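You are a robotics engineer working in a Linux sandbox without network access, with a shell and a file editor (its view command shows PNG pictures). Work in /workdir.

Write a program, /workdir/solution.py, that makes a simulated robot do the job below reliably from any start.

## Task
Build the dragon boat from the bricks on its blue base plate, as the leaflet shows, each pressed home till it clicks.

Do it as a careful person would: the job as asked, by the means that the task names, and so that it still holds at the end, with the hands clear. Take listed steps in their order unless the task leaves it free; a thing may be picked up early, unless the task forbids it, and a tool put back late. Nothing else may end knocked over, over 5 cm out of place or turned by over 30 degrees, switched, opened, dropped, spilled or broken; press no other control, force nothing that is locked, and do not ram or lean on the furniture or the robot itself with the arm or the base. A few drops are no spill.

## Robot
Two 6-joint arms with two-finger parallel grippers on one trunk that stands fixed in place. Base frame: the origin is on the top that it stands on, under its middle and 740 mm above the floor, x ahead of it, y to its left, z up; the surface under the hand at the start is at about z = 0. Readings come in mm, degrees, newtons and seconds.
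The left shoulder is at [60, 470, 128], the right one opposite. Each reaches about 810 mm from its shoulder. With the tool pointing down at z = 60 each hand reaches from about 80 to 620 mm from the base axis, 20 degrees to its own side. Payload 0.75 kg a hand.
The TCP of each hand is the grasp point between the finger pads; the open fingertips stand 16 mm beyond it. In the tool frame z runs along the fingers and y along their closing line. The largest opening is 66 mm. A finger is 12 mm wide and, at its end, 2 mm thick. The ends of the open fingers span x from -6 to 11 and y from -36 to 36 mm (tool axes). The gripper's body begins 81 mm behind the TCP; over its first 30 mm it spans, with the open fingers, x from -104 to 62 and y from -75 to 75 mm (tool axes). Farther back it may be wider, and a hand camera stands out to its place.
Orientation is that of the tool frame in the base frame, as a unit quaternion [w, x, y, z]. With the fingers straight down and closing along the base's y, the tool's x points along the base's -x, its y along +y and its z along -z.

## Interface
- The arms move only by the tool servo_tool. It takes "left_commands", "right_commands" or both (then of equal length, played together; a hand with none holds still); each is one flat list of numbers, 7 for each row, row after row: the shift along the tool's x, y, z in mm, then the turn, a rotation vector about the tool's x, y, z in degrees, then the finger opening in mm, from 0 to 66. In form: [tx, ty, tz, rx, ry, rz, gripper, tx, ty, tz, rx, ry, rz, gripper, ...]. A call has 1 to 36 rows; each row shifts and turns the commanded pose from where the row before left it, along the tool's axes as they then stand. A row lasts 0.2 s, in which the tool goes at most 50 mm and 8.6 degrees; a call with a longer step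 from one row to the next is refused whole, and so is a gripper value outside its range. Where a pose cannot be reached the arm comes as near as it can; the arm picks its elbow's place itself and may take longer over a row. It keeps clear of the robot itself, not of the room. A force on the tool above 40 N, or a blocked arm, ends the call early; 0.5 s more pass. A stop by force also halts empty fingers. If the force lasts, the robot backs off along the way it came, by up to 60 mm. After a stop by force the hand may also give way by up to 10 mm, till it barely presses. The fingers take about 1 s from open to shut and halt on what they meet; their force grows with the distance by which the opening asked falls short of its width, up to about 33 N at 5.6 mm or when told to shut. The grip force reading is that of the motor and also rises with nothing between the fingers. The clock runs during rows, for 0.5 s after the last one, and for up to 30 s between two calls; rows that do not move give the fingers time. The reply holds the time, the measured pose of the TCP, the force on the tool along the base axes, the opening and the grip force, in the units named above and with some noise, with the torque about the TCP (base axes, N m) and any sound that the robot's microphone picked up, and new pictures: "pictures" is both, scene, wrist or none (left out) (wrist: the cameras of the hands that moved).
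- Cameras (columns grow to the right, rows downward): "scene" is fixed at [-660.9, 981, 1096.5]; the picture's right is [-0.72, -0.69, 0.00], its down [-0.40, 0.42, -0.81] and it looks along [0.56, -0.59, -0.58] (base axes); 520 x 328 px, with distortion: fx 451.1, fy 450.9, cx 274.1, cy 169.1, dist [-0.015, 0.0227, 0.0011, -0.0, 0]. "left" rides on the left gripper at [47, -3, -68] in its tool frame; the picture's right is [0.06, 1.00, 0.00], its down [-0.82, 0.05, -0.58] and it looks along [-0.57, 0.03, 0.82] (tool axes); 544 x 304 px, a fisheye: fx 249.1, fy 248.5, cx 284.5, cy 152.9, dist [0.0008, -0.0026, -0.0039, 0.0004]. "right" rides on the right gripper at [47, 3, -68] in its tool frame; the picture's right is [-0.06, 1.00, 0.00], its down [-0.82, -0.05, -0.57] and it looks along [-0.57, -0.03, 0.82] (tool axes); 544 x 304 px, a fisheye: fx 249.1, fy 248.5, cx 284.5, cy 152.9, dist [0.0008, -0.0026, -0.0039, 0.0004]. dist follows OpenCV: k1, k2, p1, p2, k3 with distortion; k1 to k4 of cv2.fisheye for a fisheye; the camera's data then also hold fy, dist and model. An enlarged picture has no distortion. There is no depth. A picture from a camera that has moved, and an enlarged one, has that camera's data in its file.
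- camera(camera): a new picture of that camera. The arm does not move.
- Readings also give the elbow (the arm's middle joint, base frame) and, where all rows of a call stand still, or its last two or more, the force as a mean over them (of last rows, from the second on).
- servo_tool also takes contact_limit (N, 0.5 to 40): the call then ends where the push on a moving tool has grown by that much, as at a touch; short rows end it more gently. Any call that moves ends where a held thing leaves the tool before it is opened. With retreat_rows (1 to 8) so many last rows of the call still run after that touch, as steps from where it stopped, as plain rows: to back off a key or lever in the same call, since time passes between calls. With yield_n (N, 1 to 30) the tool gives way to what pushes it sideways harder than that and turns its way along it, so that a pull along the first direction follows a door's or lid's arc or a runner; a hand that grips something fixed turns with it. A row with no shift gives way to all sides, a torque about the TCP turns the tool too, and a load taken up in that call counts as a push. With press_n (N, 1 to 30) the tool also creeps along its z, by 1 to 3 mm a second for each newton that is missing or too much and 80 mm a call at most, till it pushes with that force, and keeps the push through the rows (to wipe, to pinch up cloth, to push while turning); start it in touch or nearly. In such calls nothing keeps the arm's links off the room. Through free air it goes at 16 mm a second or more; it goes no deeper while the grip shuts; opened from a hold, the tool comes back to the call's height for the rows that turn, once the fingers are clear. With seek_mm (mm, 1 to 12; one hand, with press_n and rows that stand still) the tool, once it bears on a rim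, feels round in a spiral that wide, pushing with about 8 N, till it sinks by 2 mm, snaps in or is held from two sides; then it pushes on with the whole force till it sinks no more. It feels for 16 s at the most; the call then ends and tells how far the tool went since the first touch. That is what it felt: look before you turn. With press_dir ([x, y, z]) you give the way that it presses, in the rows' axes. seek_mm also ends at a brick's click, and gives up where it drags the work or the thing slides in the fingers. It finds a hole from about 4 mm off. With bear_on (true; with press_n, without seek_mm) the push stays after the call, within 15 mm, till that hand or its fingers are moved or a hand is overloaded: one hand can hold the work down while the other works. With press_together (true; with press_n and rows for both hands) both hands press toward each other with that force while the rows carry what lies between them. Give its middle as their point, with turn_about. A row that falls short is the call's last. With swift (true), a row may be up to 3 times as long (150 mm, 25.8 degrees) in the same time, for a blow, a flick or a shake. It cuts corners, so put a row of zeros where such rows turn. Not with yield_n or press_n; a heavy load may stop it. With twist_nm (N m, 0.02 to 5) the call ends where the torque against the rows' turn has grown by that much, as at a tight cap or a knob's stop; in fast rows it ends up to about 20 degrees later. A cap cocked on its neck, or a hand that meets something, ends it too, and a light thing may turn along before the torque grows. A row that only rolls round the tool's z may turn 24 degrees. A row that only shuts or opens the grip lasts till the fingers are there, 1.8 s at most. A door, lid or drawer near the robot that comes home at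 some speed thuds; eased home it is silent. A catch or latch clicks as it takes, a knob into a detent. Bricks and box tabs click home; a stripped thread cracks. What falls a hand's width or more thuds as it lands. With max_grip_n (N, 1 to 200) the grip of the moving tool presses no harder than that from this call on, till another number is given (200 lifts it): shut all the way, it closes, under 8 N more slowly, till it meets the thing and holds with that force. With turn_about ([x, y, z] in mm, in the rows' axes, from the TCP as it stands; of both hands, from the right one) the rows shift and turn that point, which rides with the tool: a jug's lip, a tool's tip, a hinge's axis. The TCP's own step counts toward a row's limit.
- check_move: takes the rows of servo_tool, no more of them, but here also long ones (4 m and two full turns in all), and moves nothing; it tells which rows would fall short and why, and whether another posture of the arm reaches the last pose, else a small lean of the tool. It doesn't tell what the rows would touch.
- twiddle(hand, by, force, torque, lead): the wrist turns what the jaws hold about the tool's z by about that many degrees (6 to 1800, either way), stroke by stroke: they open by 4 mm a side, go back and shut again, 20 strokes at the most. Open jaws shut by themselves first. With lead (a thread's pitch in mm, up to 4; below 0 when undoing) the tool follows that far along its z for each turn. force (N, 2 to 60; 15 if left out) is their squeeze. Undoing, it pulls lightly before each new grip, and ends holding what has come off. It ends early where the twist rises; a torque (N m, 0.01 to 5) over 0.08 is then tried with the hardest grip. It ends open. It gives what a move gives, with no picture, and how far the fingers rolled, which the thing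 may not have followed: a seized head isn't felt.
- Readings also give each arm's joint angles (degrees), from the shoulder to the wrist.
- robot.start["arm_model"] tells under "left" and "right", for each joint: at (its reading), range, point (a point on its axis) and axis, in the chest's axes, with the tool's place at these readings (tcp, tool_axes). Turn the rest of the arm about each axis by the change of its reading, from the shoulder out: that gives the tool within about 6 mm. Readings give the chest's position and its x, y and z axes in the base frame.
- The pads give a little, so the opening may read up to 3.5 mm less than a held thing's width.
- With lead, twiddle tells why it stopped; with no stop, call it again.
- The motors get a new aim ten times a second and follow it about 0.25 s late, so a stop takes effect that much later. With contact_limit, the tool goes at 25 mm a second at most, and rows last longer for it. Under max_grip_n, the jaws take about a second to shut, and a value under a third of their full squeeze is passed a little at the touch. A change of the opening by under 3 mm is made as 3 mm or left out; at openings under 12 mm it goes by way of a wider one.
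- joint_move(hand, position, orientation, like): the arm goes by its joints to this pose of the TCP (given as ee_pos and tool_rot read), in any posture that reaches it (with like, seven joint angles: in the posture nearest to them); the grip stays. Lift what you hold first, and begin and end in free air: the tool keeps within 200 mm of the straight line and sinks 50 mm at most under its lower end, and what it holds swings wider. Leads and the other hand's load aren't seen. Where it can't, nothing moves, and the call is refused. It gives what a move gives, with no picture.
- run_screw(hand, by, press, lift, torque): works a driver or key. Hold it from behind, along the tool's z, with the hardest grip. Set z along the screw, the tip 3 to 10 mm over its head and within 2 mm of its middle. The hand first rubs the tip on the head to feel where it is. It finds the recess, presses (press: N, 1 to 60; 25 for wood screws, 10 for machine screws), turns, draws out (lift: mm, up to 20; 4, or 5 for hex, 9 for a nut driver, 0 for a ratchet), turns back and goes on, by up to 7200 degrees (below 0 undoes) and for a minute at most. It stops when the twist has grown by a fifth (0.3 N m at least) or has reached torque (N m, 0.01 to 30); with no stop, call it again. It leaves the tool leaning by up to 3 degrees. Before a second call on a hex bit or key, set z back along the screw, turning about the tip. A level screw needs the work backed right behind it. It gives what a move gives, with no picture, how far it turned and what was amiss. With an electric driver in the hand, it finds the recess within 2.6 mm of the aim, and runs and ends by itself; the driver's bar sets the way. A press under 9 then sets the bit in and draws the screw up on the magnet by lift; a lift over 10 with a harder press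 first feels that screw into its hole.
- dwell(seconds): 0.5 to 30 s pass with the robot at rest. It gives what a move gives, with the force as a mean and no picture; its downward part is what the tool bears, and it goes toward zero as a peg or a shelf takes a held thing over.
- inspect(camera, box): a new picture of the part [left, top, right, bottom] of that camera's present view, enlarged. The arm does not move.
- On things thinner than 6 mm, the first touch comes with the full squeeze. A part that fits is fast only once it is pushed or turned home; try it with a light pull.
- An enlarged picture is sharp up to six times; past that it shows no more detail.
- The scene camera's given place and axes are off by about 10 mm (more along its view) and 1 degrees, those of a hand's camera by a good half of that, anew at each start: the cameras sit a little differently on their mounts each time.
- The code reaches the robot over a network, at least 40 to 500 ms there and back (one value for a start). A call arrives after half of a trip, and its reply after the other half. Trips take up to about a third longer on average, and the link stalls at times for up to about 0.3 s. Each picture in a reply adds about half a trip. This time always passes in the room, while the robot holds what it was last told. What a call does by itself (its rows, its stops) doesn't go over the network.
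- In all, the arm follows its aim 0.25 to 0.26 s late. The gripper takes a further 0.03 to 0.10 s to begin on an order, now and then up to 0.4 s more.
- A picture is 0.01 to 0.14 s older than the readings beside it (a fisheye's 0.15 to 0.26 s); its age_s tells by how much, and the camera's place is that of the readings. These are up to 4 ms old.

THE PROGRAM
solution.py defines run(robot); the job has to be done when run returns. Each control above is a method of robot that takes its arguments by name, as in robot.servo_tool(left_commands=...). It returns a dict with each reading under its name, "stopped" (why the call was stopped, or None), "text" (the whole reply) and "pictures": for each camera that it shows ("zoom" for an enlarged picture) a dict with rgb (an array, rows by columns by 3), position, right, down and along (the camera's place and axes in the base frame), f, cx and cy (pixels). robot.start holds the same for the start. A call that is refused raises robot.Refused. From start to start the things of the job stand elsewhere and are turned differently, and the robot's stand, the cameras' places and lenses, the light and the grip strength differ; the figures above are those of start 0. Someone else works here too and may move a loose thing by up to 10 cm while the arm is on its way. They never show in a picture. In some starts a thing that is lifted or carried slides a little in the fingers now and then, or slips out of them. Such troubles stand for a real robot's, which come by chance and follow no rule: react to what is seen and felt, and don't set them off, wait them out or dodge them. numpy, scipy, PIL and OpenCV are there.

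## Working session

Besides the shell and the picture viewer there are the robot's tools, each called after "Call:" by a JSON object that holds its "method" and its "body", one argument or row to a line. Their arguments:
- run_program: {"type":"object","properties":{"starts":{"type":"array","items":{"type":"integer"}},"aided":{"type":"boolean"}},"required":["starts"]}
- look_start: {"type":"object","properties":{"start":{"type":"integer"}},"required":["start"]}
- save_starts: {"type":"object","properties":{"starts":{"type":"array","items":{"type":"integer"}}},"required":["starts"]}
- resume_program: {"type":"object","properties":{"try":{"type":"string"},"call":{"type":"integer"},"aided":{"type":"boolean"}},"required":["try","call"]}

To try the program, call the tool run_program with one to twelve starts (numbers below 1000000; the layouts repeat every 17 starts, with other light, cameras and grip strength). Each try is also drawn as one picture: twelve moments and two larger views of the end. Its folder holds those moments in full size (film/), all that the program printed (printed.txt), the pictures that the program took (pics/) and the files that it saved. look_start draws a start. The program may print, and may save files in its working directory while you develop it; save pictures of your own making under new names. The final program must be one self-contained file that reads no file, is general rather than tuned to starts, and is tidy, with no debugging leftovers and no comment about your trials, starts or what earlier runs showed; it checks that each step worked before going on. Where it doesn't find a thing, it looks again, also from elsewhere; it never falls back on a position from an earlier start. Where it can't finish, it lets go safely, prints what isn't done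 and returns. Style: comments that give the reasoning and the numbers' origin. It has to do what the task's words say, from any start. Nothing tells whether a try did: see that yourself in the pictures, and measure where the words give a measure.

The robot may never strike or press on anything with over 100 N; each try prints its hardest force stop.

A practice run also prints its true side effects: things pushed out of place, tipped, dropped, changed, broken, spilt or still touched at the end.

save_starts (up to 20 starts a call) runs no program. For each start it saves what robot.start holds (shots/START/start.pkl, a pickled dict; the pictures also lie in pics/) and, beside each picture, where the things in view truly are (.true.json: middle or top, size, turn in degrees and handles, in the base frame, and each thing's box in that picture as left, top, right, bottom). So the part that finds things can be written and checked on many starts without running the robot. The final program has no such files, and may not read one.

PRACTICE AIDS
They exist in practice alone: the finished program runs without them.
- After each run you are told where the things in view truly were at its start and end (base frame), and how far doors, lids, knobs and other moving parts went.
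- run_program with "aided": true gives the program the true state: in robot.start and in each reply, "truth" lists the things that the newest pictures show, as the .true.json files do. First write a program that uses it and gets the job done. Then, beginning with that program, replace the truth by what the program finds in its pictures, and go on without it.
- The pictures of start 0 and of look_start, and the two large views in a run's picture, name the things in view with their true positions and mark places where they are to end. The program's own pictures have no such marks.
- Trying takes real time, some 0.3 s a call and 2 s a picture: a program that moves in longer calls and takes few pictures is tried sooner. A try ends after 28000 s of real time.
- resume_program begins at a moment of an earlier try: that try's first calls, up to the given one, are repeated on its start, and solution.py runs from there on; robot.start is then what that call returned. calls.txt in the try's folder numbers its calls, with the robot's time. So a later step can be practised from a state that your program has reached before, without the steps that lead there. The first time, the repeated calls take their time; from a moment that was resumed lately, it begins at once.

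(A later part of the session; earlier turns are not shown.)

```bash
cd /workdir; cat dev/src/30_vision* dev/src/35_rec* dev/src/36_top*
```

```text
# ---------------------------------------------------------------- pictures

def camera_pose(shot):
    u, _, vt = np.linalg.svd(np.stack([shot['right'], shot['down'], shot['along']], 1))
    return pose(u @ vt, shot['position'])


class Picture:
    """An enlarged (pinhole) picture. `eye` is the camera's pose in the base frame."""

    def __init__(self, shot):
        self.rgb, self.f = shot['rgb'], shot['f']
        self.centre = np.array([shot['cx'], shot['cy']])
        self.eye = camera_pose(shot)
        # Channel 3 is the brightness. Edges are weighed against these levels, so that they are as
        # strong in the hand's shadow as in full light; the added floor keeps dark grain down.
        rgb = cv2.GaussianBlur(self.rgb.astype(np.float32), (0, 0), 0.6)
        self.levels = np.dstack([rgb + 40, rgb.sum(2) + 60])
        self.free = np.zeros(self.rgb.shape[:2], np.uint8)
        self.free[3:-3, 3:-3] = 1

    def project(self, points):
        """Pixels of points given in the camera's frame."""
        return points[..., :2] / np.maximum(points[..., 2:], 1e-3) * self.f + self.centre

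    def pixels(self, points):
        """Pixels of points given in the base frame."""
        return self.project(apply(inverse(self.eye), points))

    def on_level(self, pixels, height):
        """Where the pixels' rays meet a level plane; very flat rays are cut short."""
        rays = unit(np.c_[(np.asarray(pixels) - self.centre) / self.f, np.ones(len(pixels))] @ self.eye[:3, :3].T)
        return self.eye[:3, 3] + rays * (height - self.eye[2, 3]) / np.minimum(rays[:, 2:], -0.5)

    def cover(self, points):
        """Marks what a convex thing (points in the camera's frame) covers as not free."""
        hull = cv2.convexHull(np.clip(self.project(points), -9000, 9000).astype(np.int32))
        self.free = cv2.fillConvexPoly(self.free.copy(), hull, 0)
        cv2.polylines(self.free, [hull], True, 0, 7)

    def shows(self, points):
        return (self.sample(self.free, self.project(points), cv2.INTER_NEAREST) > 0) & (points[..., 2] > 10)

    @staticmethod
    def sample(image, pixels, how=cv2.INTER_LINEAR):
        shape, pixels = pixels.shape[:-1], pixels.reshape(-1, 2).astype(np.float32)
        count, width = len(pixels), 1024     # cv2.remap limits each side of its maps
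        pixels = np.vstack([pixels, np.zeros((width - count % width, 2), np.float32)]).reshape(-1, width, 2)
        values = cv2.remap(image, pixels, None, how, borderMode=cv2.BORDER_REPLICATE).reshape(-1, *image.shape[2:])
        return values[:count].reshape(*shape, *image.shape[2:])


def visible_edges(picture, shape, T):
    """Indices of the edge points that show when the shape is at T in the camera's frame."""
    eye = inverse(T)[:3, 3]
    index = np.flatnonzero(picture.shows(apply(T, shape.points)))
    rays = unit(eye - shape.points[index])
    a, b = shape.face_a[index], shape.face_b[index]
    facing_a, facing_b = (a * rays).sum(1), (b * rays).sum(1)
    rim = shape.bright[index].any(1)
    blunt = ((a * b).sum(1) > 0.95) & (np.minimum(facing_a, facing_b) > 0)
    index = index[np.where(rim, facing_a > 0.3, (np.maximum(facing_a, facing_b) > 0.1) & ~blunt)]
    return index[~shape.hides(shape.points[index], eye)]


def find_edges(picture, shape, T, index, reach):
    """Looks across each edge point, `reach` mm either way, for the edge in the picture.

    Returns the points in the camera's frame, the edges' normals in the picture, how far
    along them the edge was found (pixels) and how strong it is (0 to 1).
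    """
    points = apply(T, shape.points[index])
    pixels = picture.project(points)

    def pixel_step(directions):
        return picture.project(points + 0.1 * directions[index] @ T[:3, :3].T) - pixels

    along = unit(pixel_step(shape.along))
    across = along[:, ::-1] * [1, -1]
    side = np.sign((pixel_step(shape.bright) * across).sum(1)) * shape.bright[index].any(1)
    span = max(1.5, reach * picture.f / np.median(points[:, 2]))
    steps = np.arange(-int(2 * span) - 3, int(2 * span) + 4) / 2
    line = pixels[:, None] + steps[:, None] * across[:, None]
    profile = sum(picture.sample(picture.levels, line + k * along[:, None]) for k in (-1, 0, 1)) / 3
    slope = (profile[:, 4:] - profile[:, :-4]) / 2 / profile.mean(1, keepdims=True)
    steps = steps[2:-2]
    strength = np.where(side[:, None] != 0, slope[..., 3] * side[:, None], norm(slope[..., :3]) / 1.7)
    left, middle, right = strength[:, :-2], strength[:, 1:-1], strength[:, 2:]
    # Of several edges in reach, a strong and near one wins.
    merit = np.where((middle >= left) & (middle > right) & (middle > 0), middle, 0)
    merit = merit / (merit + 0.03) * np.exp(-0.7 * (steps[1:-1] / span) ** 2)
    rows, best = np.arange(len(index)), merit.argmax(1)
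    l, m, r = left[rows, best], middle[rows, best], right[rows, best]
    offset = steps[1:-1][best] + np.clip(0.25 * (r - l) / (2 * m - l - r + 1e-9), -0.25, 0.25)
    return points, across, offset, np.where(merit[rows, best] > 0, m ** 2 / (m ** 2 + 0.012 ** 2), 0)


def fit(picture, shape, T, spread, reaches=(2.5, 1.5, 1.0, 0.7, 0.5), prior=None):
    """Moves the shape from T (camera's frame) until its edges lie on those of the picture.

    `spread` says how far it may be from `prior` (T if none), in mm and degrees along its
    own axes. Returns the pose and the share of its visible edge points that found an edge.
    """
    prior = T if prior is None else prior
    stiffness = np.diag(1 / np.asarray(spread, float) ** 2)
    index = visible_edges(picture, shape, T)
    for number, reach in enumerate(reaches):
        if number == 2:
            index = visible_edges(picture, shape, T)
        if len(index) < 12:
            return T, 0.0
        points, across, offset, strength = find_edges(picture, shape, T, index, reach)
        # Rows: how far (mm, across the line of sight) each edge moves with the six-vector.
        pull = np.c_[across, -(across * points[:, :2]).sum(1) / points[:, 2]] @ T[:3, :3]
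        rows = np.c_[pull, np.radians(np.cross(shape.points[index], pull))]
        gap = offset * points[:, 2] / picture.f
        step, off_prior = np.zeros(6), six(inverse(prior) @ T)
        for width in (reach, reach / 2, reach / 3, reach / 3):
            # Neighbouring points err together, so each counts as good to 0.3 mm only.
            weight = strength / (1 + ((gap - rows @ step) / width) ** 2) ** 2 / 0.3 ** 2
            step = np.linalg.solve(rows.T @ (rows * weight[:, None]) + stiffness,
                                   rows.T @ (weight * gap) - stiffness @ off_prior)
        T = T @ nudge(step)
    near = np.abs(gap - rows @ step) < np.maximum(0.3, 0.7 * points[:, 2] / picture.f)
    return T, float(np.mean(strength * near))




# ---------------------------------------------------------------- recognising parts
MAT = 9.0       # height of the mat's top


def stud_marks(picture, height):
    """Points of a level plane where the picture shows a stud's rim: light between a darker hole and wall."""
    scale, size = 2.0, len(picture.rgb) - 1     # pixels a mm in the view from straight above
    border = picture.on_level([(u, v) for u in (0, size / 2, size) for v in (0, size / 2, size)], height)[:, :2]
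    low, high = border.min(0), border.max(0)
    plane = np.array([[1 / scale, 0, low[0]], [0, 1 / scale, low[1]], [0, 0, height], [0, 0, 1]])
    lens = np.array([[picture.f, 0, picture.centre[0]], [0, picture.f, picture.centre[1]], [0, 0, 1]])
    above = cv2.warpPerspective(np.log(picture.levels[..., 3]), lens @ inverse(picture.eye)[:3] @ plane,
                                tuple(int(v) for v in (high - low) * scale), borderMode=cv2.BORDER_REPLICATE,
                                flags=cv2.INTER_LINEAR | cv2.WARP_INVERSE_MAP)
    slopes = [cv2.Sobel(above, cv2.CV_32F, *order) * scale / 8 for order in ((1, 0), (0, 1))]
    steepness = np.hypot(*slopes) + 0.05
    y, x = np.mgrid[-12:13, -12:13] / scale
    radius = np.hypot(x, y) + 1e-9
    inner, outer = (np.exp(-0.5 * ((radius - r) / 0.4) ** 2) for r in (HOLE_R, STUD_R))
    ring = (inner / inner.sum() - outer / outer.sum()) / 2
    score = sum(cv2.filter2D(slope / steepness, -1, ring * along / radius) for slope, along in zip(slopes, (x, y)))
    v, u = np.nonzero((score == cv2.dilate(score, np.ones((27, 27)))) & (score > 0.35))
    marks = np.c_[low + np.c_[u, v] / scale, np.full(len(u), height)]
    return marks[picture.shows(apply(inverse(picture.eye), marks))]


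# Ranges of hue (degrees), saturation and value. They overlap, for the light varies; shape decides.
COLOURS = {'red': ((-25, 13), (0.45, 1), (0.15, 2)), 'orange': ((13, 37), (0.4, 1), (0.5, 2)),
           'brown': ((12, 37), (0.3, 1), (0.1, 0.7)), 'yellow': ((33, 65), (0.38, 1), (0.4, 2)),
           'beige': ((20, 100), (0.08, 0.5), (0.45, 2)), 'white': ((-60, 300), (0, 0.22), (0.5, 2)),
           'green': ((95, 170), (0.3, 1), (0.08, 2)), 'blue': ((195, 250), (0.4, 1), (0.1, 2)),
           'grey': ((-60, 300), (0, 0.22), (0.15, 2))}


def has_colour(rgb, name):
    """Which of the RGB values may be of that colour; the lamps' warm cast is taken out first."""
    hsv = cv2.cvtColor((rgb / [275, 255, 235]).astype(np.float32).reshape(1, -1, 3), cv2.COLOR_RGB2HSV)[0]
    hsv[:, 0] = (hsv[:, 0] + 60) % 360 - 60
    low, high = np.array(COLOURS[name]).T
    return np.all((hsv >= low) & (hsv <= high), axis=1).reshape(rgb.shape[:-1])


def stud_grids(marks):
    """Groups marks that stand on one grid. Yields each group as {(column, row): index}."""
    left = set(range(len(marks)))
    gaps = norm(marks[:, None] - marks)
    for a, b in sorted(np.argwhere(np.abs(gaps - PITCH) < 3), key=lambda pair: abs(gaps[tuple(pair)] - PITCH)):
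        if a not in left or b not in left:
            continue
        step = (marks[b] - marks[a])[:2]
        grid, todo = {(0, 0): a}, [(0, 0)]
        left.remove(a)
        while todo:
            i, j = todo.pop()
            for di, dj in ((1, 0), (-1, 0), (0, 1), (0, -1)):
                misses = norm(marks[:, :2] - marks[grid[i, j], :2] - di * step - dj * step[::-1] * [-1, 1])
                best = misses.argmin()
                if misses[best] < 4.5 and best in left and (i + di, j + dj) not in grid:
                    grid[i + di, j + dj] = best
                    left.remove(best)
                    todo.append((i + di, j + dj))
        yield grid


def matches(kind, grid):
    """The ways to lay a kind's studs on a grid of marks, as (studs, indices of their marks)."""
    cells = np.round((kind.studs[:, :2] - kind.studs[0, :2]) / PITCH).astype(int)
    ways = []
    for quarter in range(4 // len(kind.turns)):
        turned = np.round(cells @ turn(z=90 * quarter)[:2, :2].T).astype(int)
        for offset in {tuple(np.array(mark) - cell) for mark in grid for cell in turned}:
            ways.append([(n, grid[key]) for n, key in enumerate(map(tuple, turned + offset)) if key in grid])
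    most = max(map(len, ways))
    if most < max(2, len(cells) / 2, len(grid) / 3 + 0.1):    # glare may hide half of the studs
        return []
    return [(kind.studs[[n for n, _ in way]], [index for _, index in way]) for way in ways if len(way) == most]


def pose_from_studs(picture, studs, pixels, floor):
    """The pose (base frame) of a part at about the height `floor` whose studs show at those pixels."""
    seen = picture.on_level(pixels, floor + studs[0, 2])
    a, b = ((p - p.mean(0)) @ [1, 1j, 0] for p in (studs, seen))
    level = shift(*seen.mean(0)) @ turn(z=np.angle((b * a.conj()).sum(), deg=True))
    studs, middle = studs - studs.mean(0), studs.mean(0)

    def misses(v):      # a mark is good to 0.6 pixels; the part may stand 10 mm and 10 degrees off the level
        return np.r_[(picture.pixels(apply(level @ nudge(v), studs)) - pixels).ravel() / 0.6, v / 10]

    return level @ nudge(least_squares(misses, np.zeros(6)).x) @ shift(*-middle)


def fit_in_place(picture, shape, T, spread, **options):
    """`fit` for a pose in the base frame."""
    T, quality = fit(picture, shape, inverse(picture.eye) @ T, spread, **options)
    return picture.eye @ T, quality


def in_view(picture, kind, T):
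    """The share of a part's outline that the picture takes in."""
    return picture.shows(apply(inverse(picture.eye) @ T, kind.outline)).mean()


def rim_colours(picture, marks):
    """The colours round each mark's rim."""
    return picture.sample(picture.rgb, picture.pixels(marks[:, None] + RING * (HOLE_R + STUD_R) / 2))


def recognise(picture, kinds, floor=MAT, known=np.zeros((0, 3))):
    """The upright parts of those kinds that the picture shows whole, as (kind, pose, quality).

    They are sought at about the height `floor`; the studs at the points `known` are passed over.
    """
    height = floor + np.mean([kind.studs[0, 2] for kind in kinds])
    marks = stud_marks(picture, height)
    marks = marks[np.all(norm(marks[:, None] - picture.on_level(picture.pixels(known), height)) > 2.5, axis=1)]
    found = []
    for grid in stud_grids(marks):
        rgb = np.median(rim_colours(picture, marks[list(grid.values())]), (0, 1))
        tried = []
        for kind in kinds:
            for studs, indices in matches(kind, grid) if has_colour(rgb, kind.colour) else []:
                top = pose_from_studs(picture, studs, picture.pixels(marks[indices]), floor) @ shift(*studs.mean(0))
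                # Two studs do not tell how a brick leans about their line, as it does over the mat's edge.
                for tilt in (0, 15, -15) if len(kind.studs) == 2 else (0,):
                    T, quality = fit_in_place(picture, kind, top @ turn(y=tilt) @ shift(*-studs.mean(0)), (10,) * 6)
                    # The end of a long brick fits a short one quite well: so studs left over speak against
                    # a kind, and the longer one wins a tie.
                    merit = quality + 0.3 * len(studs) / len(grid) + len(kind.studs) / 50 - abs(tilt) / 500
                    tried.append((merit, kind, T, quality))
        if tried:
            _, kind, T, quality = max(tried, key=lambda entry: entry[0])
            if quality > 0.5 and in_view(picture, kind, T) > (0.8 if kind is BASE else 0.93):
                found.append((kind, T, quality))
    return found


# ---------------------------------------------------------------- bricks that do not stand upright

def edge_map(picture):
    """The picture's edges as complex numbers: their strength (0 to 1), and twice the angle of their
    normal, so that light-to-dark and dark-to-light are alike."""
    levels = np.log(picture.levels[..., :3])
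    du, dv = (cv2.Sobel(levels, cv2.CV_32F, *order) / 8 for order in ((1, 0), (0, 1)))
    doubled = ((du + 1j * dv) ** 2).mean(2)
    return doubled / (np.abs(doubled) + 0.02 ** 2) * picture.free


def blur(values, sigma):
    return cv2.GaussianBlur(values.real, (0, 0), sigma) + 1j * cv2.GaussianBlur(values.imag, (0, 0), sigma)


def grown(mask, pixels):
    return cv2.dilate(mask.astype(np.uint8), np.ones((2 * pixels + 1,) * 2)) > 0


def outline_mask(picture, kind, T):
    """The pixels that a part at that pose (base frame) covers."""
    mask = np.zeros_like(picture.free)
    stud = np.vstack([RING * STUD_R, RING * STUD_R - [0, 0, STUD_H]])
    for points in (kind.corners, *(top + stud for top in kind.studs)):
        hull = cv2.convexHull(np.clip(picture.pixels(apply(T, points)), -9000, 9000).round().astype(np.int32))
        cv2.fillConvexPoly(mask, hull, 1)
    return mask > 0


def likeness(picture, mask, scale):
    """How much more (-1 to 1) each pixel's tint is like that within the mask than like any found round it,
    beyond a stud's height. `scale` is in pixels a mm."""
    rgb = picture.levels[..., :3] - 30
    tint = rgb / rgb.sum(2, keepdims=True)
    around = tint[grown(mask, int(9 * scale)) & ~grown(mask, int(6 * scale))]
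    own = norm(tint - np.median(tint[mask], 0))
    other = np.min([norm(tint - sample) for sample in around[::len(around) // 40 + 1]], 0)
    return (other - own) / (other + own + 0.03) * picture.free


def strays(edges, kind, scale):
    """Pixels round which edges run in more than one direction, as a brick's do and a wood grain's or the
    mat's do not; the likeliest first. `scale` is in pixels a mm."""
    cornered = cv2.GaussianBlur(np.abs(edges), (0, 0), 9 * scale) - np.abs(blur(edges, 9 * scale))
    # Spread over the brick's length, its two ends and all between them make one peak.
    cornered = cv2.GaussianBlur(cornered * (cornered > 0.04), (0, 0), 0.6 * kind.half[0] * scale)
    v, u = np.nonzero((cornered == cv2.dilate(cornered, np.ones((int(36 * scale),) * 2))) & (cornered > 0.01))
    return np.c_[u, v][np.argsort(-cornered[v, u])]


def sides(kind, count=160):
    """Attitudes that turn each side of a part toward -z, about 16 degrees apart; like sides are left out."""
    steps = np.arange(count) + 0.5
    polar, azimuth = np.degrees(np.arccos(1 - 2 * steps / count)), steps * 137.5 % 360   # a Fibonacci spiral
    return [turn(y=180 - p) @ turn(z=-a) for p, a in zip(polar, azimuth) if a < 360 / len(kind.turns)]


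def rough_poses(picture, kind, edges, point, count=24):
    """The poses (camera's frame) within 20 mm of a point at which the kind's edges meet most of those given."""
    sight = pose(Rotation.align_vectors([point], [[0, 0, 1]])[0].as_matrix(), point)
    scale, size = picture.f / point[2], len(edges)
    shifts = np.round(np.mgrid[-20:21:2, -20:21:2].reshape(2, -1).T * scale).astype(int)
    edges = np.pad(blur(edges, 1.1 * scale), size).ravel()
    rolls = np.array([turn(z=a) for a in range(0, 360, 10)])
    found = []
    for side in sides(kind):
        poses = sight @ rolls @ side @ shift(z=-kind.height / 2)
        index = visible_edges(picture, kind, poses[0])
        index = index[~kind.bright[index].any(1) | (index % 3 == 0)][::2]
        here, ahead = (picture.project(points @ poses[:, :3, :3].transpose(0, 2, 1) + poses[:, None, :3, 3])
                       for points in (kind.points[index], (kind.points + 0.1 * kind.along)[index]))
        cells = (np.clip(here, -size / 2, 1.5 * size).round().astype(int) + size) @ [1, 3 * size]
        normals = -(unit(ahead - here) @ [1, -1j]) ** 2
        # An edge that is not there counts against a pose, or the side with most edges would always win.
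        scores = (edges[cells[:, None] + (shifts @ [1, 3 * size])[:, None]] @ normals[..., None])[..., 0].real
        scores -= 0.15 * len(index)
        for roll in np.argsort(-scores.max(1))[:3]:
            found.append((scores[roll].max(), shift(*shifts[scores[roll].argmax()] / scale) @ poses[roll]))
    return [T for _, T in sorted(found, key=lambda entry: -entry[0])[:count]]


def match_anyhow(picture, kinds, edges, colour, points, known=None):
    """The likeliest part of those kinds that lies in any attitude near one of the points, and its quality.

    The first kind is the one expected, perhaps at a `known` pose, and wins a tie. `colour` marks the
    pixels that may be its own.
    """
    camera, found = inverse(picture.eye), []
    guesses = [(kind, T) for kind, point in itertools.product(kinds, points)
               for T in rough_poses(picture, kind, edges, apply(camera, point))]
    for kind, T in guesses + ([] if known is None else [(kinds[0], camera @ known)]):
        T, quality = fit(picture, kind, T, (10,) * 6, (2.5, 2, 1.5, 1.0, 0.7, 0.5))
        part, index = Part(kind, picture.eye @ T), visible_edges(picture, kind, T)
        # Seen edge-on, a thin plate is hardly more than two straight lines, and those are easily met.
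        edge_on = kind is BROWN and not kind.bright[index].any()
        if quality > (0.78 if edge_on else 0.63) and in_view(picture, kind, part.T) > 0.9:
            mask = outline_mask(picture, kind, part.T)
            # A wrong pose finds up to 45 % of its edges by chance; what it finds beyond that counts.
            merit = (quality - 0.45) * len(index) * (1.15 if kind is kinds[0] else 1)
            if colour[mask].mean() > 0.5:
                found.append((merit, part, quality, mask, picture.f / T[2, 3]))
    if not found:
        return None, 0
    # Edges alone hardly tell at which end the studs are; the area of its colour that a pose takes in does.
    *_, mask, scale = max(found, key=lambda entry: entry[0])
    own = likeness(picture, mask, scale)
    _, part, quality, mask, _ = max(found, key=lambda entry: entry[0] + 0.25 * own[entry[3]].sum() / scale ** 2)
    # The table's grain has edges too, and much the colour of some bricks; but it has the same tint all round.
    return (part, quality) if quality + 0.3 * own[mask].mean() > 0.68 else (None, 0)
```

```bash
cd /workdir; cat dev/src/40_arm* dev/src/50_cal*
```

```text
# ---------------------------------------------------------------- the arms
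# Link lengths are those of robot.start['arm_model']. The joints are, from the shoulder out:
# azimuth, shoulder, elbow, forearm roll, wrist pitch and tool roll.
UPPER_ARM, FOREARM, HAND = np.array([60.0, 0, 300]), 300.0, 199.6
DOWN = turn(y=180)      # fingers down, closing along y; the camera then looks toward +x
TIP = np.array([3.5, 0, 16])    # middle of the fingertips in the tool frame
PADS = 1.5      # the pads give, so that the opening reads this much less than a held brick's width
# Friction lets a joint rest this far to either side of its aim.
SLACK = np.array([0.2, 0.6, 0.35, 0.13, 0.1, 0.2])
# N m for each degree between aim and reading, from the force readings during a push.
STIFFNESS = np.array([4.0, 4.5, 3.9, 1.5, 1.4, 1.0])
# N: enough to drop a brick onto its studs, and little enough to slide it there. The force
# reading shows the joints' friction on top of it.
TOUCH, FRICTION = 3.0, 3.0
# Parts of the camera's view to enlarge: far and wide, and close with the fingertips.
WIDE, CLOSE = [145, 0, 425, 10], [165, 0, 405, 190]


def finger_corners(opening, side, back):
    """Corners of a finger's cross-section `back` mm behind its tip, from its outline in pictures."""
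    return np.array([[x, side * (opening / 2 + y), TIP[2] - back]
                     for x in (8.1 + 0.25 * back, -1.2 - 0.345 * back)
                     for y in (0.095 * back, 3.0 + 0.32 * back)])


def hand_points(opening):
    """Points on the hand's outside in the tool frame, from pictures that one hand took of the other."""
    points = [[x, side * (opening / 2 + y), TIP[2] - back] for side in (1, -1) for back in range(0, 64, 4)
              for x in np.linspace(-1.2 - 0.45 * back, 8.1 + 0.35 * back, 3) for y in (0.1 * back, 2.5 + 0.44 * back)]
    # The undersides of the fingers' rail, of the hand's camera and of the housing opposite it, each with
    # 6 mm to spare; then the back of that housing, and the wrist.
    for x, y, z in (((-30, 25), 78, -66), ((25, 62), 15, -67), ((-115, -40), 33, -91),
                    ((-115, 62), 33, -140), ((-45, 45), 33, -200)):
        points += [[a, b, z] for a in np.linspace(*x, 5) for b in np.linspace(-y, y, y // 6 + 1)]
    return np.array(points)


def finger_outline(opening):
    """The edges that outline the two black fingers as their own camera sees them."""
    shape, to_camera = Shape(), unit(np.array([1.0, 0, -1]))
    for side in (1, -1):
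        tip, root = finger_corners(opening, side, 0), finger_corners(opening, side, 40)
        for a, b, outside in ((tip[1], root[1], (1, 0, 1)), (tip[2], root[2], (0, -side, 0)),
                              (tip[0], tip[2], (0, -side, 0))):
            shape.add_points(np.linspace(a, b, 14)[1:-1], unit(b - a), to_camera, to_camera, outside)
    return shape


class Mishap(Exception):
    """Something did not go as planned; the step is begun again."""


class Link:
    """The robot's controls, and a count of the bricks that sit fast, going by what its microphone hears."""

    def __init__(self, robot):
        self.robot, self.fast = robot, 0

    def call(self, control, **arguments):
        try:
            reply = getattr(self.robot, control)(**arguments)
        except self.robot.Refused as refusal:
            raise Mishap(f'a call was refused ({refusal})') from None
        # A sound is told in the first reply after it, whichever control that is.
        heard = ' '.join(line for line in reply['text'].splitlines() if line.startswith('heard'))
        self.fast += heard.count('click') - heard.count('pop')
        return reply


class Arm:
    """One arm with its gripper and camera. All poses are true ones: the readings corrected
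    by `offsets` (errors of the joints' zeros), with the camera at `mount` in the tool frame."""

    def __init__(self, link, side):
        self.link, self.side, self.sign = link, side, 1 if side == 'left' else -1
        self.shoulder = np.array([60.0, 470.0 * self.sign, 128.0])
        self.offsets = np.zeros(6)
        self.note(link.robot.start)
        self.aim, self.grip, self.load, self.thrust = self.joints, 66.0, None, 0
        self.mount = self.finger_mount = inverse(self.tool) @ camera_pose(link.robot.start['pictures'][side])

    def forward(self, joints):
        upper = turn(z=joints[0]) @ turn(y=joints[1])
        return (shift(*self.shoulder) @ upper @ shift(*UPPER_ARM) @ turn(y=joints[2]) @ shift(z=FOREARM)
                @ turn(z=joints[3]) @ turn(y=joints[4]) @ turn(z=joints[5]) @ shift(z=HAND))

    def backward(self, T):
        """Joint angles for a pose, elbow up; the arm is straight where that is out of reach."""
        wrist = T[:3, 3] - HAND * T[:3, 2] - self.shoulder
        far, upper, crook = norm(wrist), norm(UPPER_ARM), np.arctan2(UPPER_ARM[0], UPPER_ARM[2])
        rise = np.arccos(np.clip((upper ** 2 + far ** 2 - FOREARM ** 2) / (2 * upper * far), -1, 1))
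        bend = np.arccos(np.clip((far ** 2 - upper ** 2 - FOREARM ** 2) / (2 * upper * FOREARM), -1, 1))
        arm = np.degrees([np.arctan2(wrist[1], wrist[0]), np.arctan2(norm(wrist[:2]), wrist[2]) - rise - crook,
                          bend + crook])
        M = inverse(turn(z=arm[0]) @ turn(y=arm[1] + arm[2])) @ T
        return np.r_[arm, np.degrees([np.arctan2(M[1, 2], M[0, 2]), np.arccos(M[2, 2]),
                                      np.arctan2(M[2, 1], -M[2, 0])])]

    def reaches(self, T, margin=4):
        """Whether the pose keeps that many degrees from the joints' ends, from an elbow so sharp that the arm
        would meet itself, and from a straight elbow or wrist, where the force readings run wild."""
        joints = self.backward(T) - self.offsets
        return bool(np.all((joints - margin > [-175, -104, 34, -105, 8, -170])
                           & (joints + margin < [175, 70, 153, 105, 126, 170])))

    @property
    def tool(self):
        return self.forward(self.joints + self.offsets)

    @property
    def held(self):
        """The load's pose."""
        return self.tool @ self.load.T

    def note(self, reply):
        w, x, y, z = reply[self.side + '_tool_rot']
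        self.joints = self.backward(pose(Rotation.from_quat([x, y, z, w]).as_matrix(), reply[self.side + '_ee_pos']))
        self.opening, self.force = reply[self.side + '_gripper_width'], np.array(reply[self.side + '_wrist_force'])

    def send(self, aims):
        """Plays the joint aims, one a row. Returns why the call was cut short, if it was."""
        # The first may lie more than a row from the last aim, if the arm has fallen short of that.
        aims = [*np.linspace(self.aim, aims[0], int(np.abs(aims[0] - self.aim).max() / 2.5) + 2)[1:], *aims[1:]]
        for first in range(0, len(aims), 36):
            batch = aims[first:first + 36]
            poses = [self.forward(aim) for aim in (self.aim, *batch)]
            rows = [[*six(inverse(before) @ after), self.grip] for before, after in zip(poses, poses[1:])]
            reply = self.link.call('servo_tool', **{self.side + '_commands': np.ravel(rows).tolist()})
            self.note(reply)
            # After a stop the robot goes on from the measured pose.
            self.aim = self.joints if reply['stopped'] else batch[-1]
            if reply['stopped']:
                return reply['stopped']
        return None

    def line(self, start, goal, speed=150):
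        """Poses along the straight way, one for each row, eased in and out; speed in mm/s."""
        change = self.backward(goal) - self.backward(start)
        spin = change[0] - change[5]    # the way round that keeps the tool roll within its range
        tilt = six(turn(z=-spin) @ pose(goal[:3, :3] @ start[:3, :3].T))[3:]
        way = goal[:3, 3] - start[:3, 3]
        # The middle rows are 1.3 times the mean, and must stay under the 8.6 degrees a row may turn.
        count = int(1.3 * max(norm(way) / (0.2 * speed), (abs(spin) + norm(tilt)) / 6.5)) + 1
        even = np.arange(1, count + 1) / count
        return [shift(*start[:3, 3] + s * way) @ turn(z=s * spin) @ turn(*s * tilt) @ pose(start[:3, :3])
                for s in even - 0.3 * np.sin(2 * np.pi * even) / (2 * np.pi)]

    def lead(self, goal, speed):
        """Aims that lead each joint toward the goal by its slack, and the aims at which it would stay there."""
        path = np.array([self.backward(T) for T in self.line(self.tool, goal, speed)]) - self.offsets
        before, way, aims = self.joints, np.zeros(6), []
        moves = np.abs(path - before).max(0) > 0.03
        for joints, last in zip(path, [before, *path]):
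            way = np.where(moves & (np.abs(joints - last) > 0.003), np.sign(joints - last), way)
            aims.append(np.where(moves, joints, before) + way * SLACK)
        return aims, np.where(moves, path[-1], before)

    def play(self, aims):
        stopped = self.send(aims)
        if stopped:
            raise Mishap(stopped)

    def stroke(self, goal, speed):
        """One straight move through free air."""
        before = self.joints
        aims, rest = self.lead(goal, speed)
        # The still rows let the arm catch up, and come to rest before a picture, which is 0.26 s old at worst.
        self.play(aims + [aims[-1]] * 3 + [rest] * 3)
        # A joint that ends a little off its place was aimed otherwise than reckoned: believe half of that.
        self.aim = rest + 0.5 * np.clip(self.joints - rest, -0.6, 0.6) * (rest != before)

    def move(self, goal, speed=150, within=None):
        """Goes straight to the pose; with `within` (mm) it goes on correcting until it is that near,
        unless it bears on something: then each correction would only press harder."""
        for _ in range(8 if within else 1):
            self.stroke(goal, speed)
            if within and off_by(self.tool, goal) < within or self.force[2] > 14:
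                break

    def gearing(self):
        """How the fingertips shift (mm) and turn (degrees) along the base's axes with a degree of each joint."""
        point, undo = apply(self.tool, TIP), inverse(self.tool)
        steps = [self.forward(self.joints + self.offsets + step) @ undo for step in 0.01 * np.eye(6)]
        return np.array([np.r_[apply(step, point) - point, six(step)[3:]] for step in steps]).T / 0.01

    def bend(self, force):
        """How far each joint's aim must be past its place for the hand to bear straight down with that force.

        Merely aiming lower would also shove sideways, by a third of the force, as the joints give unequally.
        """
        return -force * np.degrees(self.gearing()[2]) / 1000 / STIFFNESS

    def touch_down(self, goal):
        """Goes down to a pose in which the load meets the work, and leaves it bearing lightly."""
        aims, _ = self.lead(goal, 15)
        self.play(aims + [aims[-1] + self.bend(TOUCH)] * 4)
        self.bear(TOUCH + FRICTION)

    def bearing_aim(self):
        """The aim that brings the downward force reading to `thrust`, or to at most 4 N more."""
        return self.aim + self.bend(np.clip(self.force[2], self.thrust, self.thrust + 4) - self.force[2])

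    def bear(self, thrust):
        """Bears down with that force, as read, from now on."""
        self.thrust = thrust
        for _ in range(3):
            if self.force[2] < thrust - 1:
                self.play([self.bearing_aim()] * 2)

    def rub(self, way, yaw, afresh):
        """Draws a load that bears lightly by a level shift and turn, at 3 mm/s so that it has time to drop
        onto studs. Only the wrist moves: it has the least friction, and it does not upset the push."""
        change = np.r_[0, 0, 0, np.linalg.solve(self.gearing()[[0, 1, 5], 3:], [*way, yaw])]
        # A joint that has not followed keeps its lead, up to 0.8 degrees: 5 N is enough for a tower of bricks.
        lead = np.clip(0 if afresh else (self.aim - self.joints) * np.sign(change), SLACK, 0.8)
        start = np.r_[self.bearing_aim()[:3], self.joints[3:]] + np.sign(change) * lead
        self.play(np.linspace(start, start + change, int(norm(way) / 0.6) + 2))

    def push(self, goal, force):
        """Presses straight down to a pose with about that force (N). Returns why it was cut short, if it was."""
        deep = self.backward(goal) - self.offsets + self.bend(force)
        deep[1] += SLACK[1]     # going down is nearly all the shoulder's work
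        return self.send([*np.linspace(self.aim, deep, 6)[1:], *[deep] * 3])

    def ease(self):
        """Takes the push off without moving."""
        self.send([*np.linspace(self.aim, self.joints, 4)[1:], self.joints])

        self.grip = opening
        self.send([self.aim] * 5)

    def back_off(self, height=35):
        """Rises from a press, however deep that has left the aim; in free air aim and reading agree again."""
        start = self.forward(self.aim)
        self.send([self.backward(T) for T in self.line(start, shift(z=height) @ start, 50)])
        self.aim = self.joints

    def outward(self, point):
        """The heading from the shoulder to a point."""
        return np.degrees(np.arctan2(point[1] - self.shoulder[1], point[0] - self.shoulder[0]))

    def viewpoints(self, target, distance, yaw, tilt):
        """Tool poses that put a point in the middle of the wide view, which lies 30 degrees off the
        lens's axis: the pose asked for, then others that lean out or in for want of reach."""
        hand = turn(z=yaw) @ DOWN @ turn(*tilt)
        hand = shift(*-apply(hand @ self.mount @ turn(x=30), [0, 0, distance])) @ hand
        for angle in (0, -10, 10, -20, 20, -30, -40):
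            yield flat(*target, self.outward(target)) @ turn(y=angle) @ hand

    def look(self, box, past_fingers=True):
        picture = Picture(self.link.call('inspect', camera=self.side, box=box)['pictures']['zoom'])
        picture.eye = self.tool @ self.mount
        for side in (1, -1) if past_fingers else ():
            corners = np.vstack([finger_corners(self.opening, side, back) for back in (0, 60)])
            picture.cover(apply(inverse(self.mount), corners))
        if self.load:
            if box is CLOSE:
                self.load.doubts = 0 if self.track_load(picture) else self.load.doubts + 1
            picture.cover(apply(inverse(self.mount) @ self.load.T, self.load.kind.extremes))
        return picture

    def track_load(self, picture):
        """Finds how the load sits in the fingers now; it can slide and turn in the pads' plane only.
        Returns whether it was found."""
        kind, before = self.load.kind, self.load.T
        axes = np.abs(before[:3, :3].T)
        spread = np.r_[axes @ [4, 0.4, 4], axes @ [0.6, 6, 5 if kind.form == 'round' else 0.6]]
        fits = []
        for slides in ([(0, 0, 0)] + [(3 * x, 3 * z, 0) for x, z, _ in SIDEWAYS] + [(0, 0, 5), (0, 0, -5)],
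                       itertools.product(range(-12, 13, 4), range(-8, 13, 4), range(-30, 31, 10))):
            for x, z, pitch in slides:
                start = shift(*TIP + [x, 0, z]) @ turn(y=pitch) @ shift(*-TIP) @ before
                T, quality = fit(picture, kind, inverse(self.mount) @ start, spread, (1.8, 1.2, 0.8, 0.5))
                # Where two fit alike, it has not moved.
                fits.append((quality - 0.03 * min(norm(six(inverse(before) @ self.mount @ T)) / 3, 1), self.mount @ T))
            quality, T = max(fits, key=lambda entry: entry[0])
            if quality > 0.62:
                self.load.T = T
                return True
        return False


# ---------------------------------------------------------------- calibration

def find_fingers(arm):
    """Sets the camera's mount from where the open fingers show. Returns whether they were found."""
    picture, outline = arm.look(CLOSE, past_fingers=False), finger_outline(arm.opening)
    given = inverse(arm.mount)
    # The mount may be a centimetre off, and twice that along the view: first seek the shift
    # with which it is darkest just inside the outline.
    guesses = np.mgrid[-17:18:1.2, -17:18:1.2, -30:31:2.5].reshape(3, -1).T
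    light = np.log(picture.rgb.max(2) + np.float32(10))
    outside, inside = (picture.sample(light, picture.project(
        apply(given, outline.points + way * outline.bright) + guesses[:, None])) for way in (0.9, -0.9))
    guess = guesses[np.minimum(outside - inside, 0.6).mean(1).argmax()]
    T, quality = fit(picture, outline, shift(*guess) @ given, (3, 3, 3, 0.3, 0.3, 0.3), (1.5, 1, 0.7, 0.5))
    if quality > 0.7:
        arm.mount = arm.finger_mount = inverse(T)
    return quality > 0.7


def solve_arms(arms, series):
    """Finds the joints' zero errors and the cameras' tilts that make all sightings of the plate agree.

    Each series lists (arm, joint readings, plate in the camera's frame) while the plate lay still.
    Returns the plate's pose in the last series and the worst disagreement in mm.
    """
    guesses = [arm.forward(joints + arm.offsets) @ arm.mount @ seen for arm, joints, seen in (s[0] for s in series)]

    def unpack(v):
        parts = dict(zip(arms, v[:24].reshape(2, 12)))
        mounts = {arm: shift(*TIP) @ nudge(p[6:]) @ shift(*-TIP) @ arm.finger_mount for arm, p in parts.items()}
        return parts, mounts, [T @ nudge(w) for T, w in zip(guesses, v[24:].reshape(-1, 6))]

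    def misses(v):
        parts, mounts, plates = unpack(v)
        # A sighting is good to 0.4 mm and 0.15 degrees. The plate lies as level as that, unless it
        # hangs over the mat's edge: so a large tilt stops counting.
        gaps = [six(inverse(plate) @ arm.forward(joints + parts[arm][:6]) @ mounts[arm] @ seen)
                for plate, sightings in zip(plates, series) for arm, joints, seen in sightings]
        tilts = np.degrees([T[2, :2] for T in plates]).ravel() / 0.15
        return np.r_[(gaps / np.repeat([0.4, 0.15], 3)).ravel(), tilts / np.sqrt(1 + (tilts / 3) ** 2),
                     [(T[2, 3] - MAT) / 0.5 for T in plates], v[:24] / np.tile(np.repeat([3, 3, 0.5, 0.7], 3), 2)]

    start = np.r_[arms[0].offsets, np.zeros(6), arms[1].offsets, np.zeros(6 + 6 * len(series))]
    result = least_squares(misses, start)
    parts, mounts, plates = unpack(result.x)
    for arm in arms:
        arm.offsets, arm.mount = parts[arm][:6], mounts[arm]
    return plates[-1], 0.4 * np.abs(result.fun[:6 * sum(map(len, series))]).max()
```

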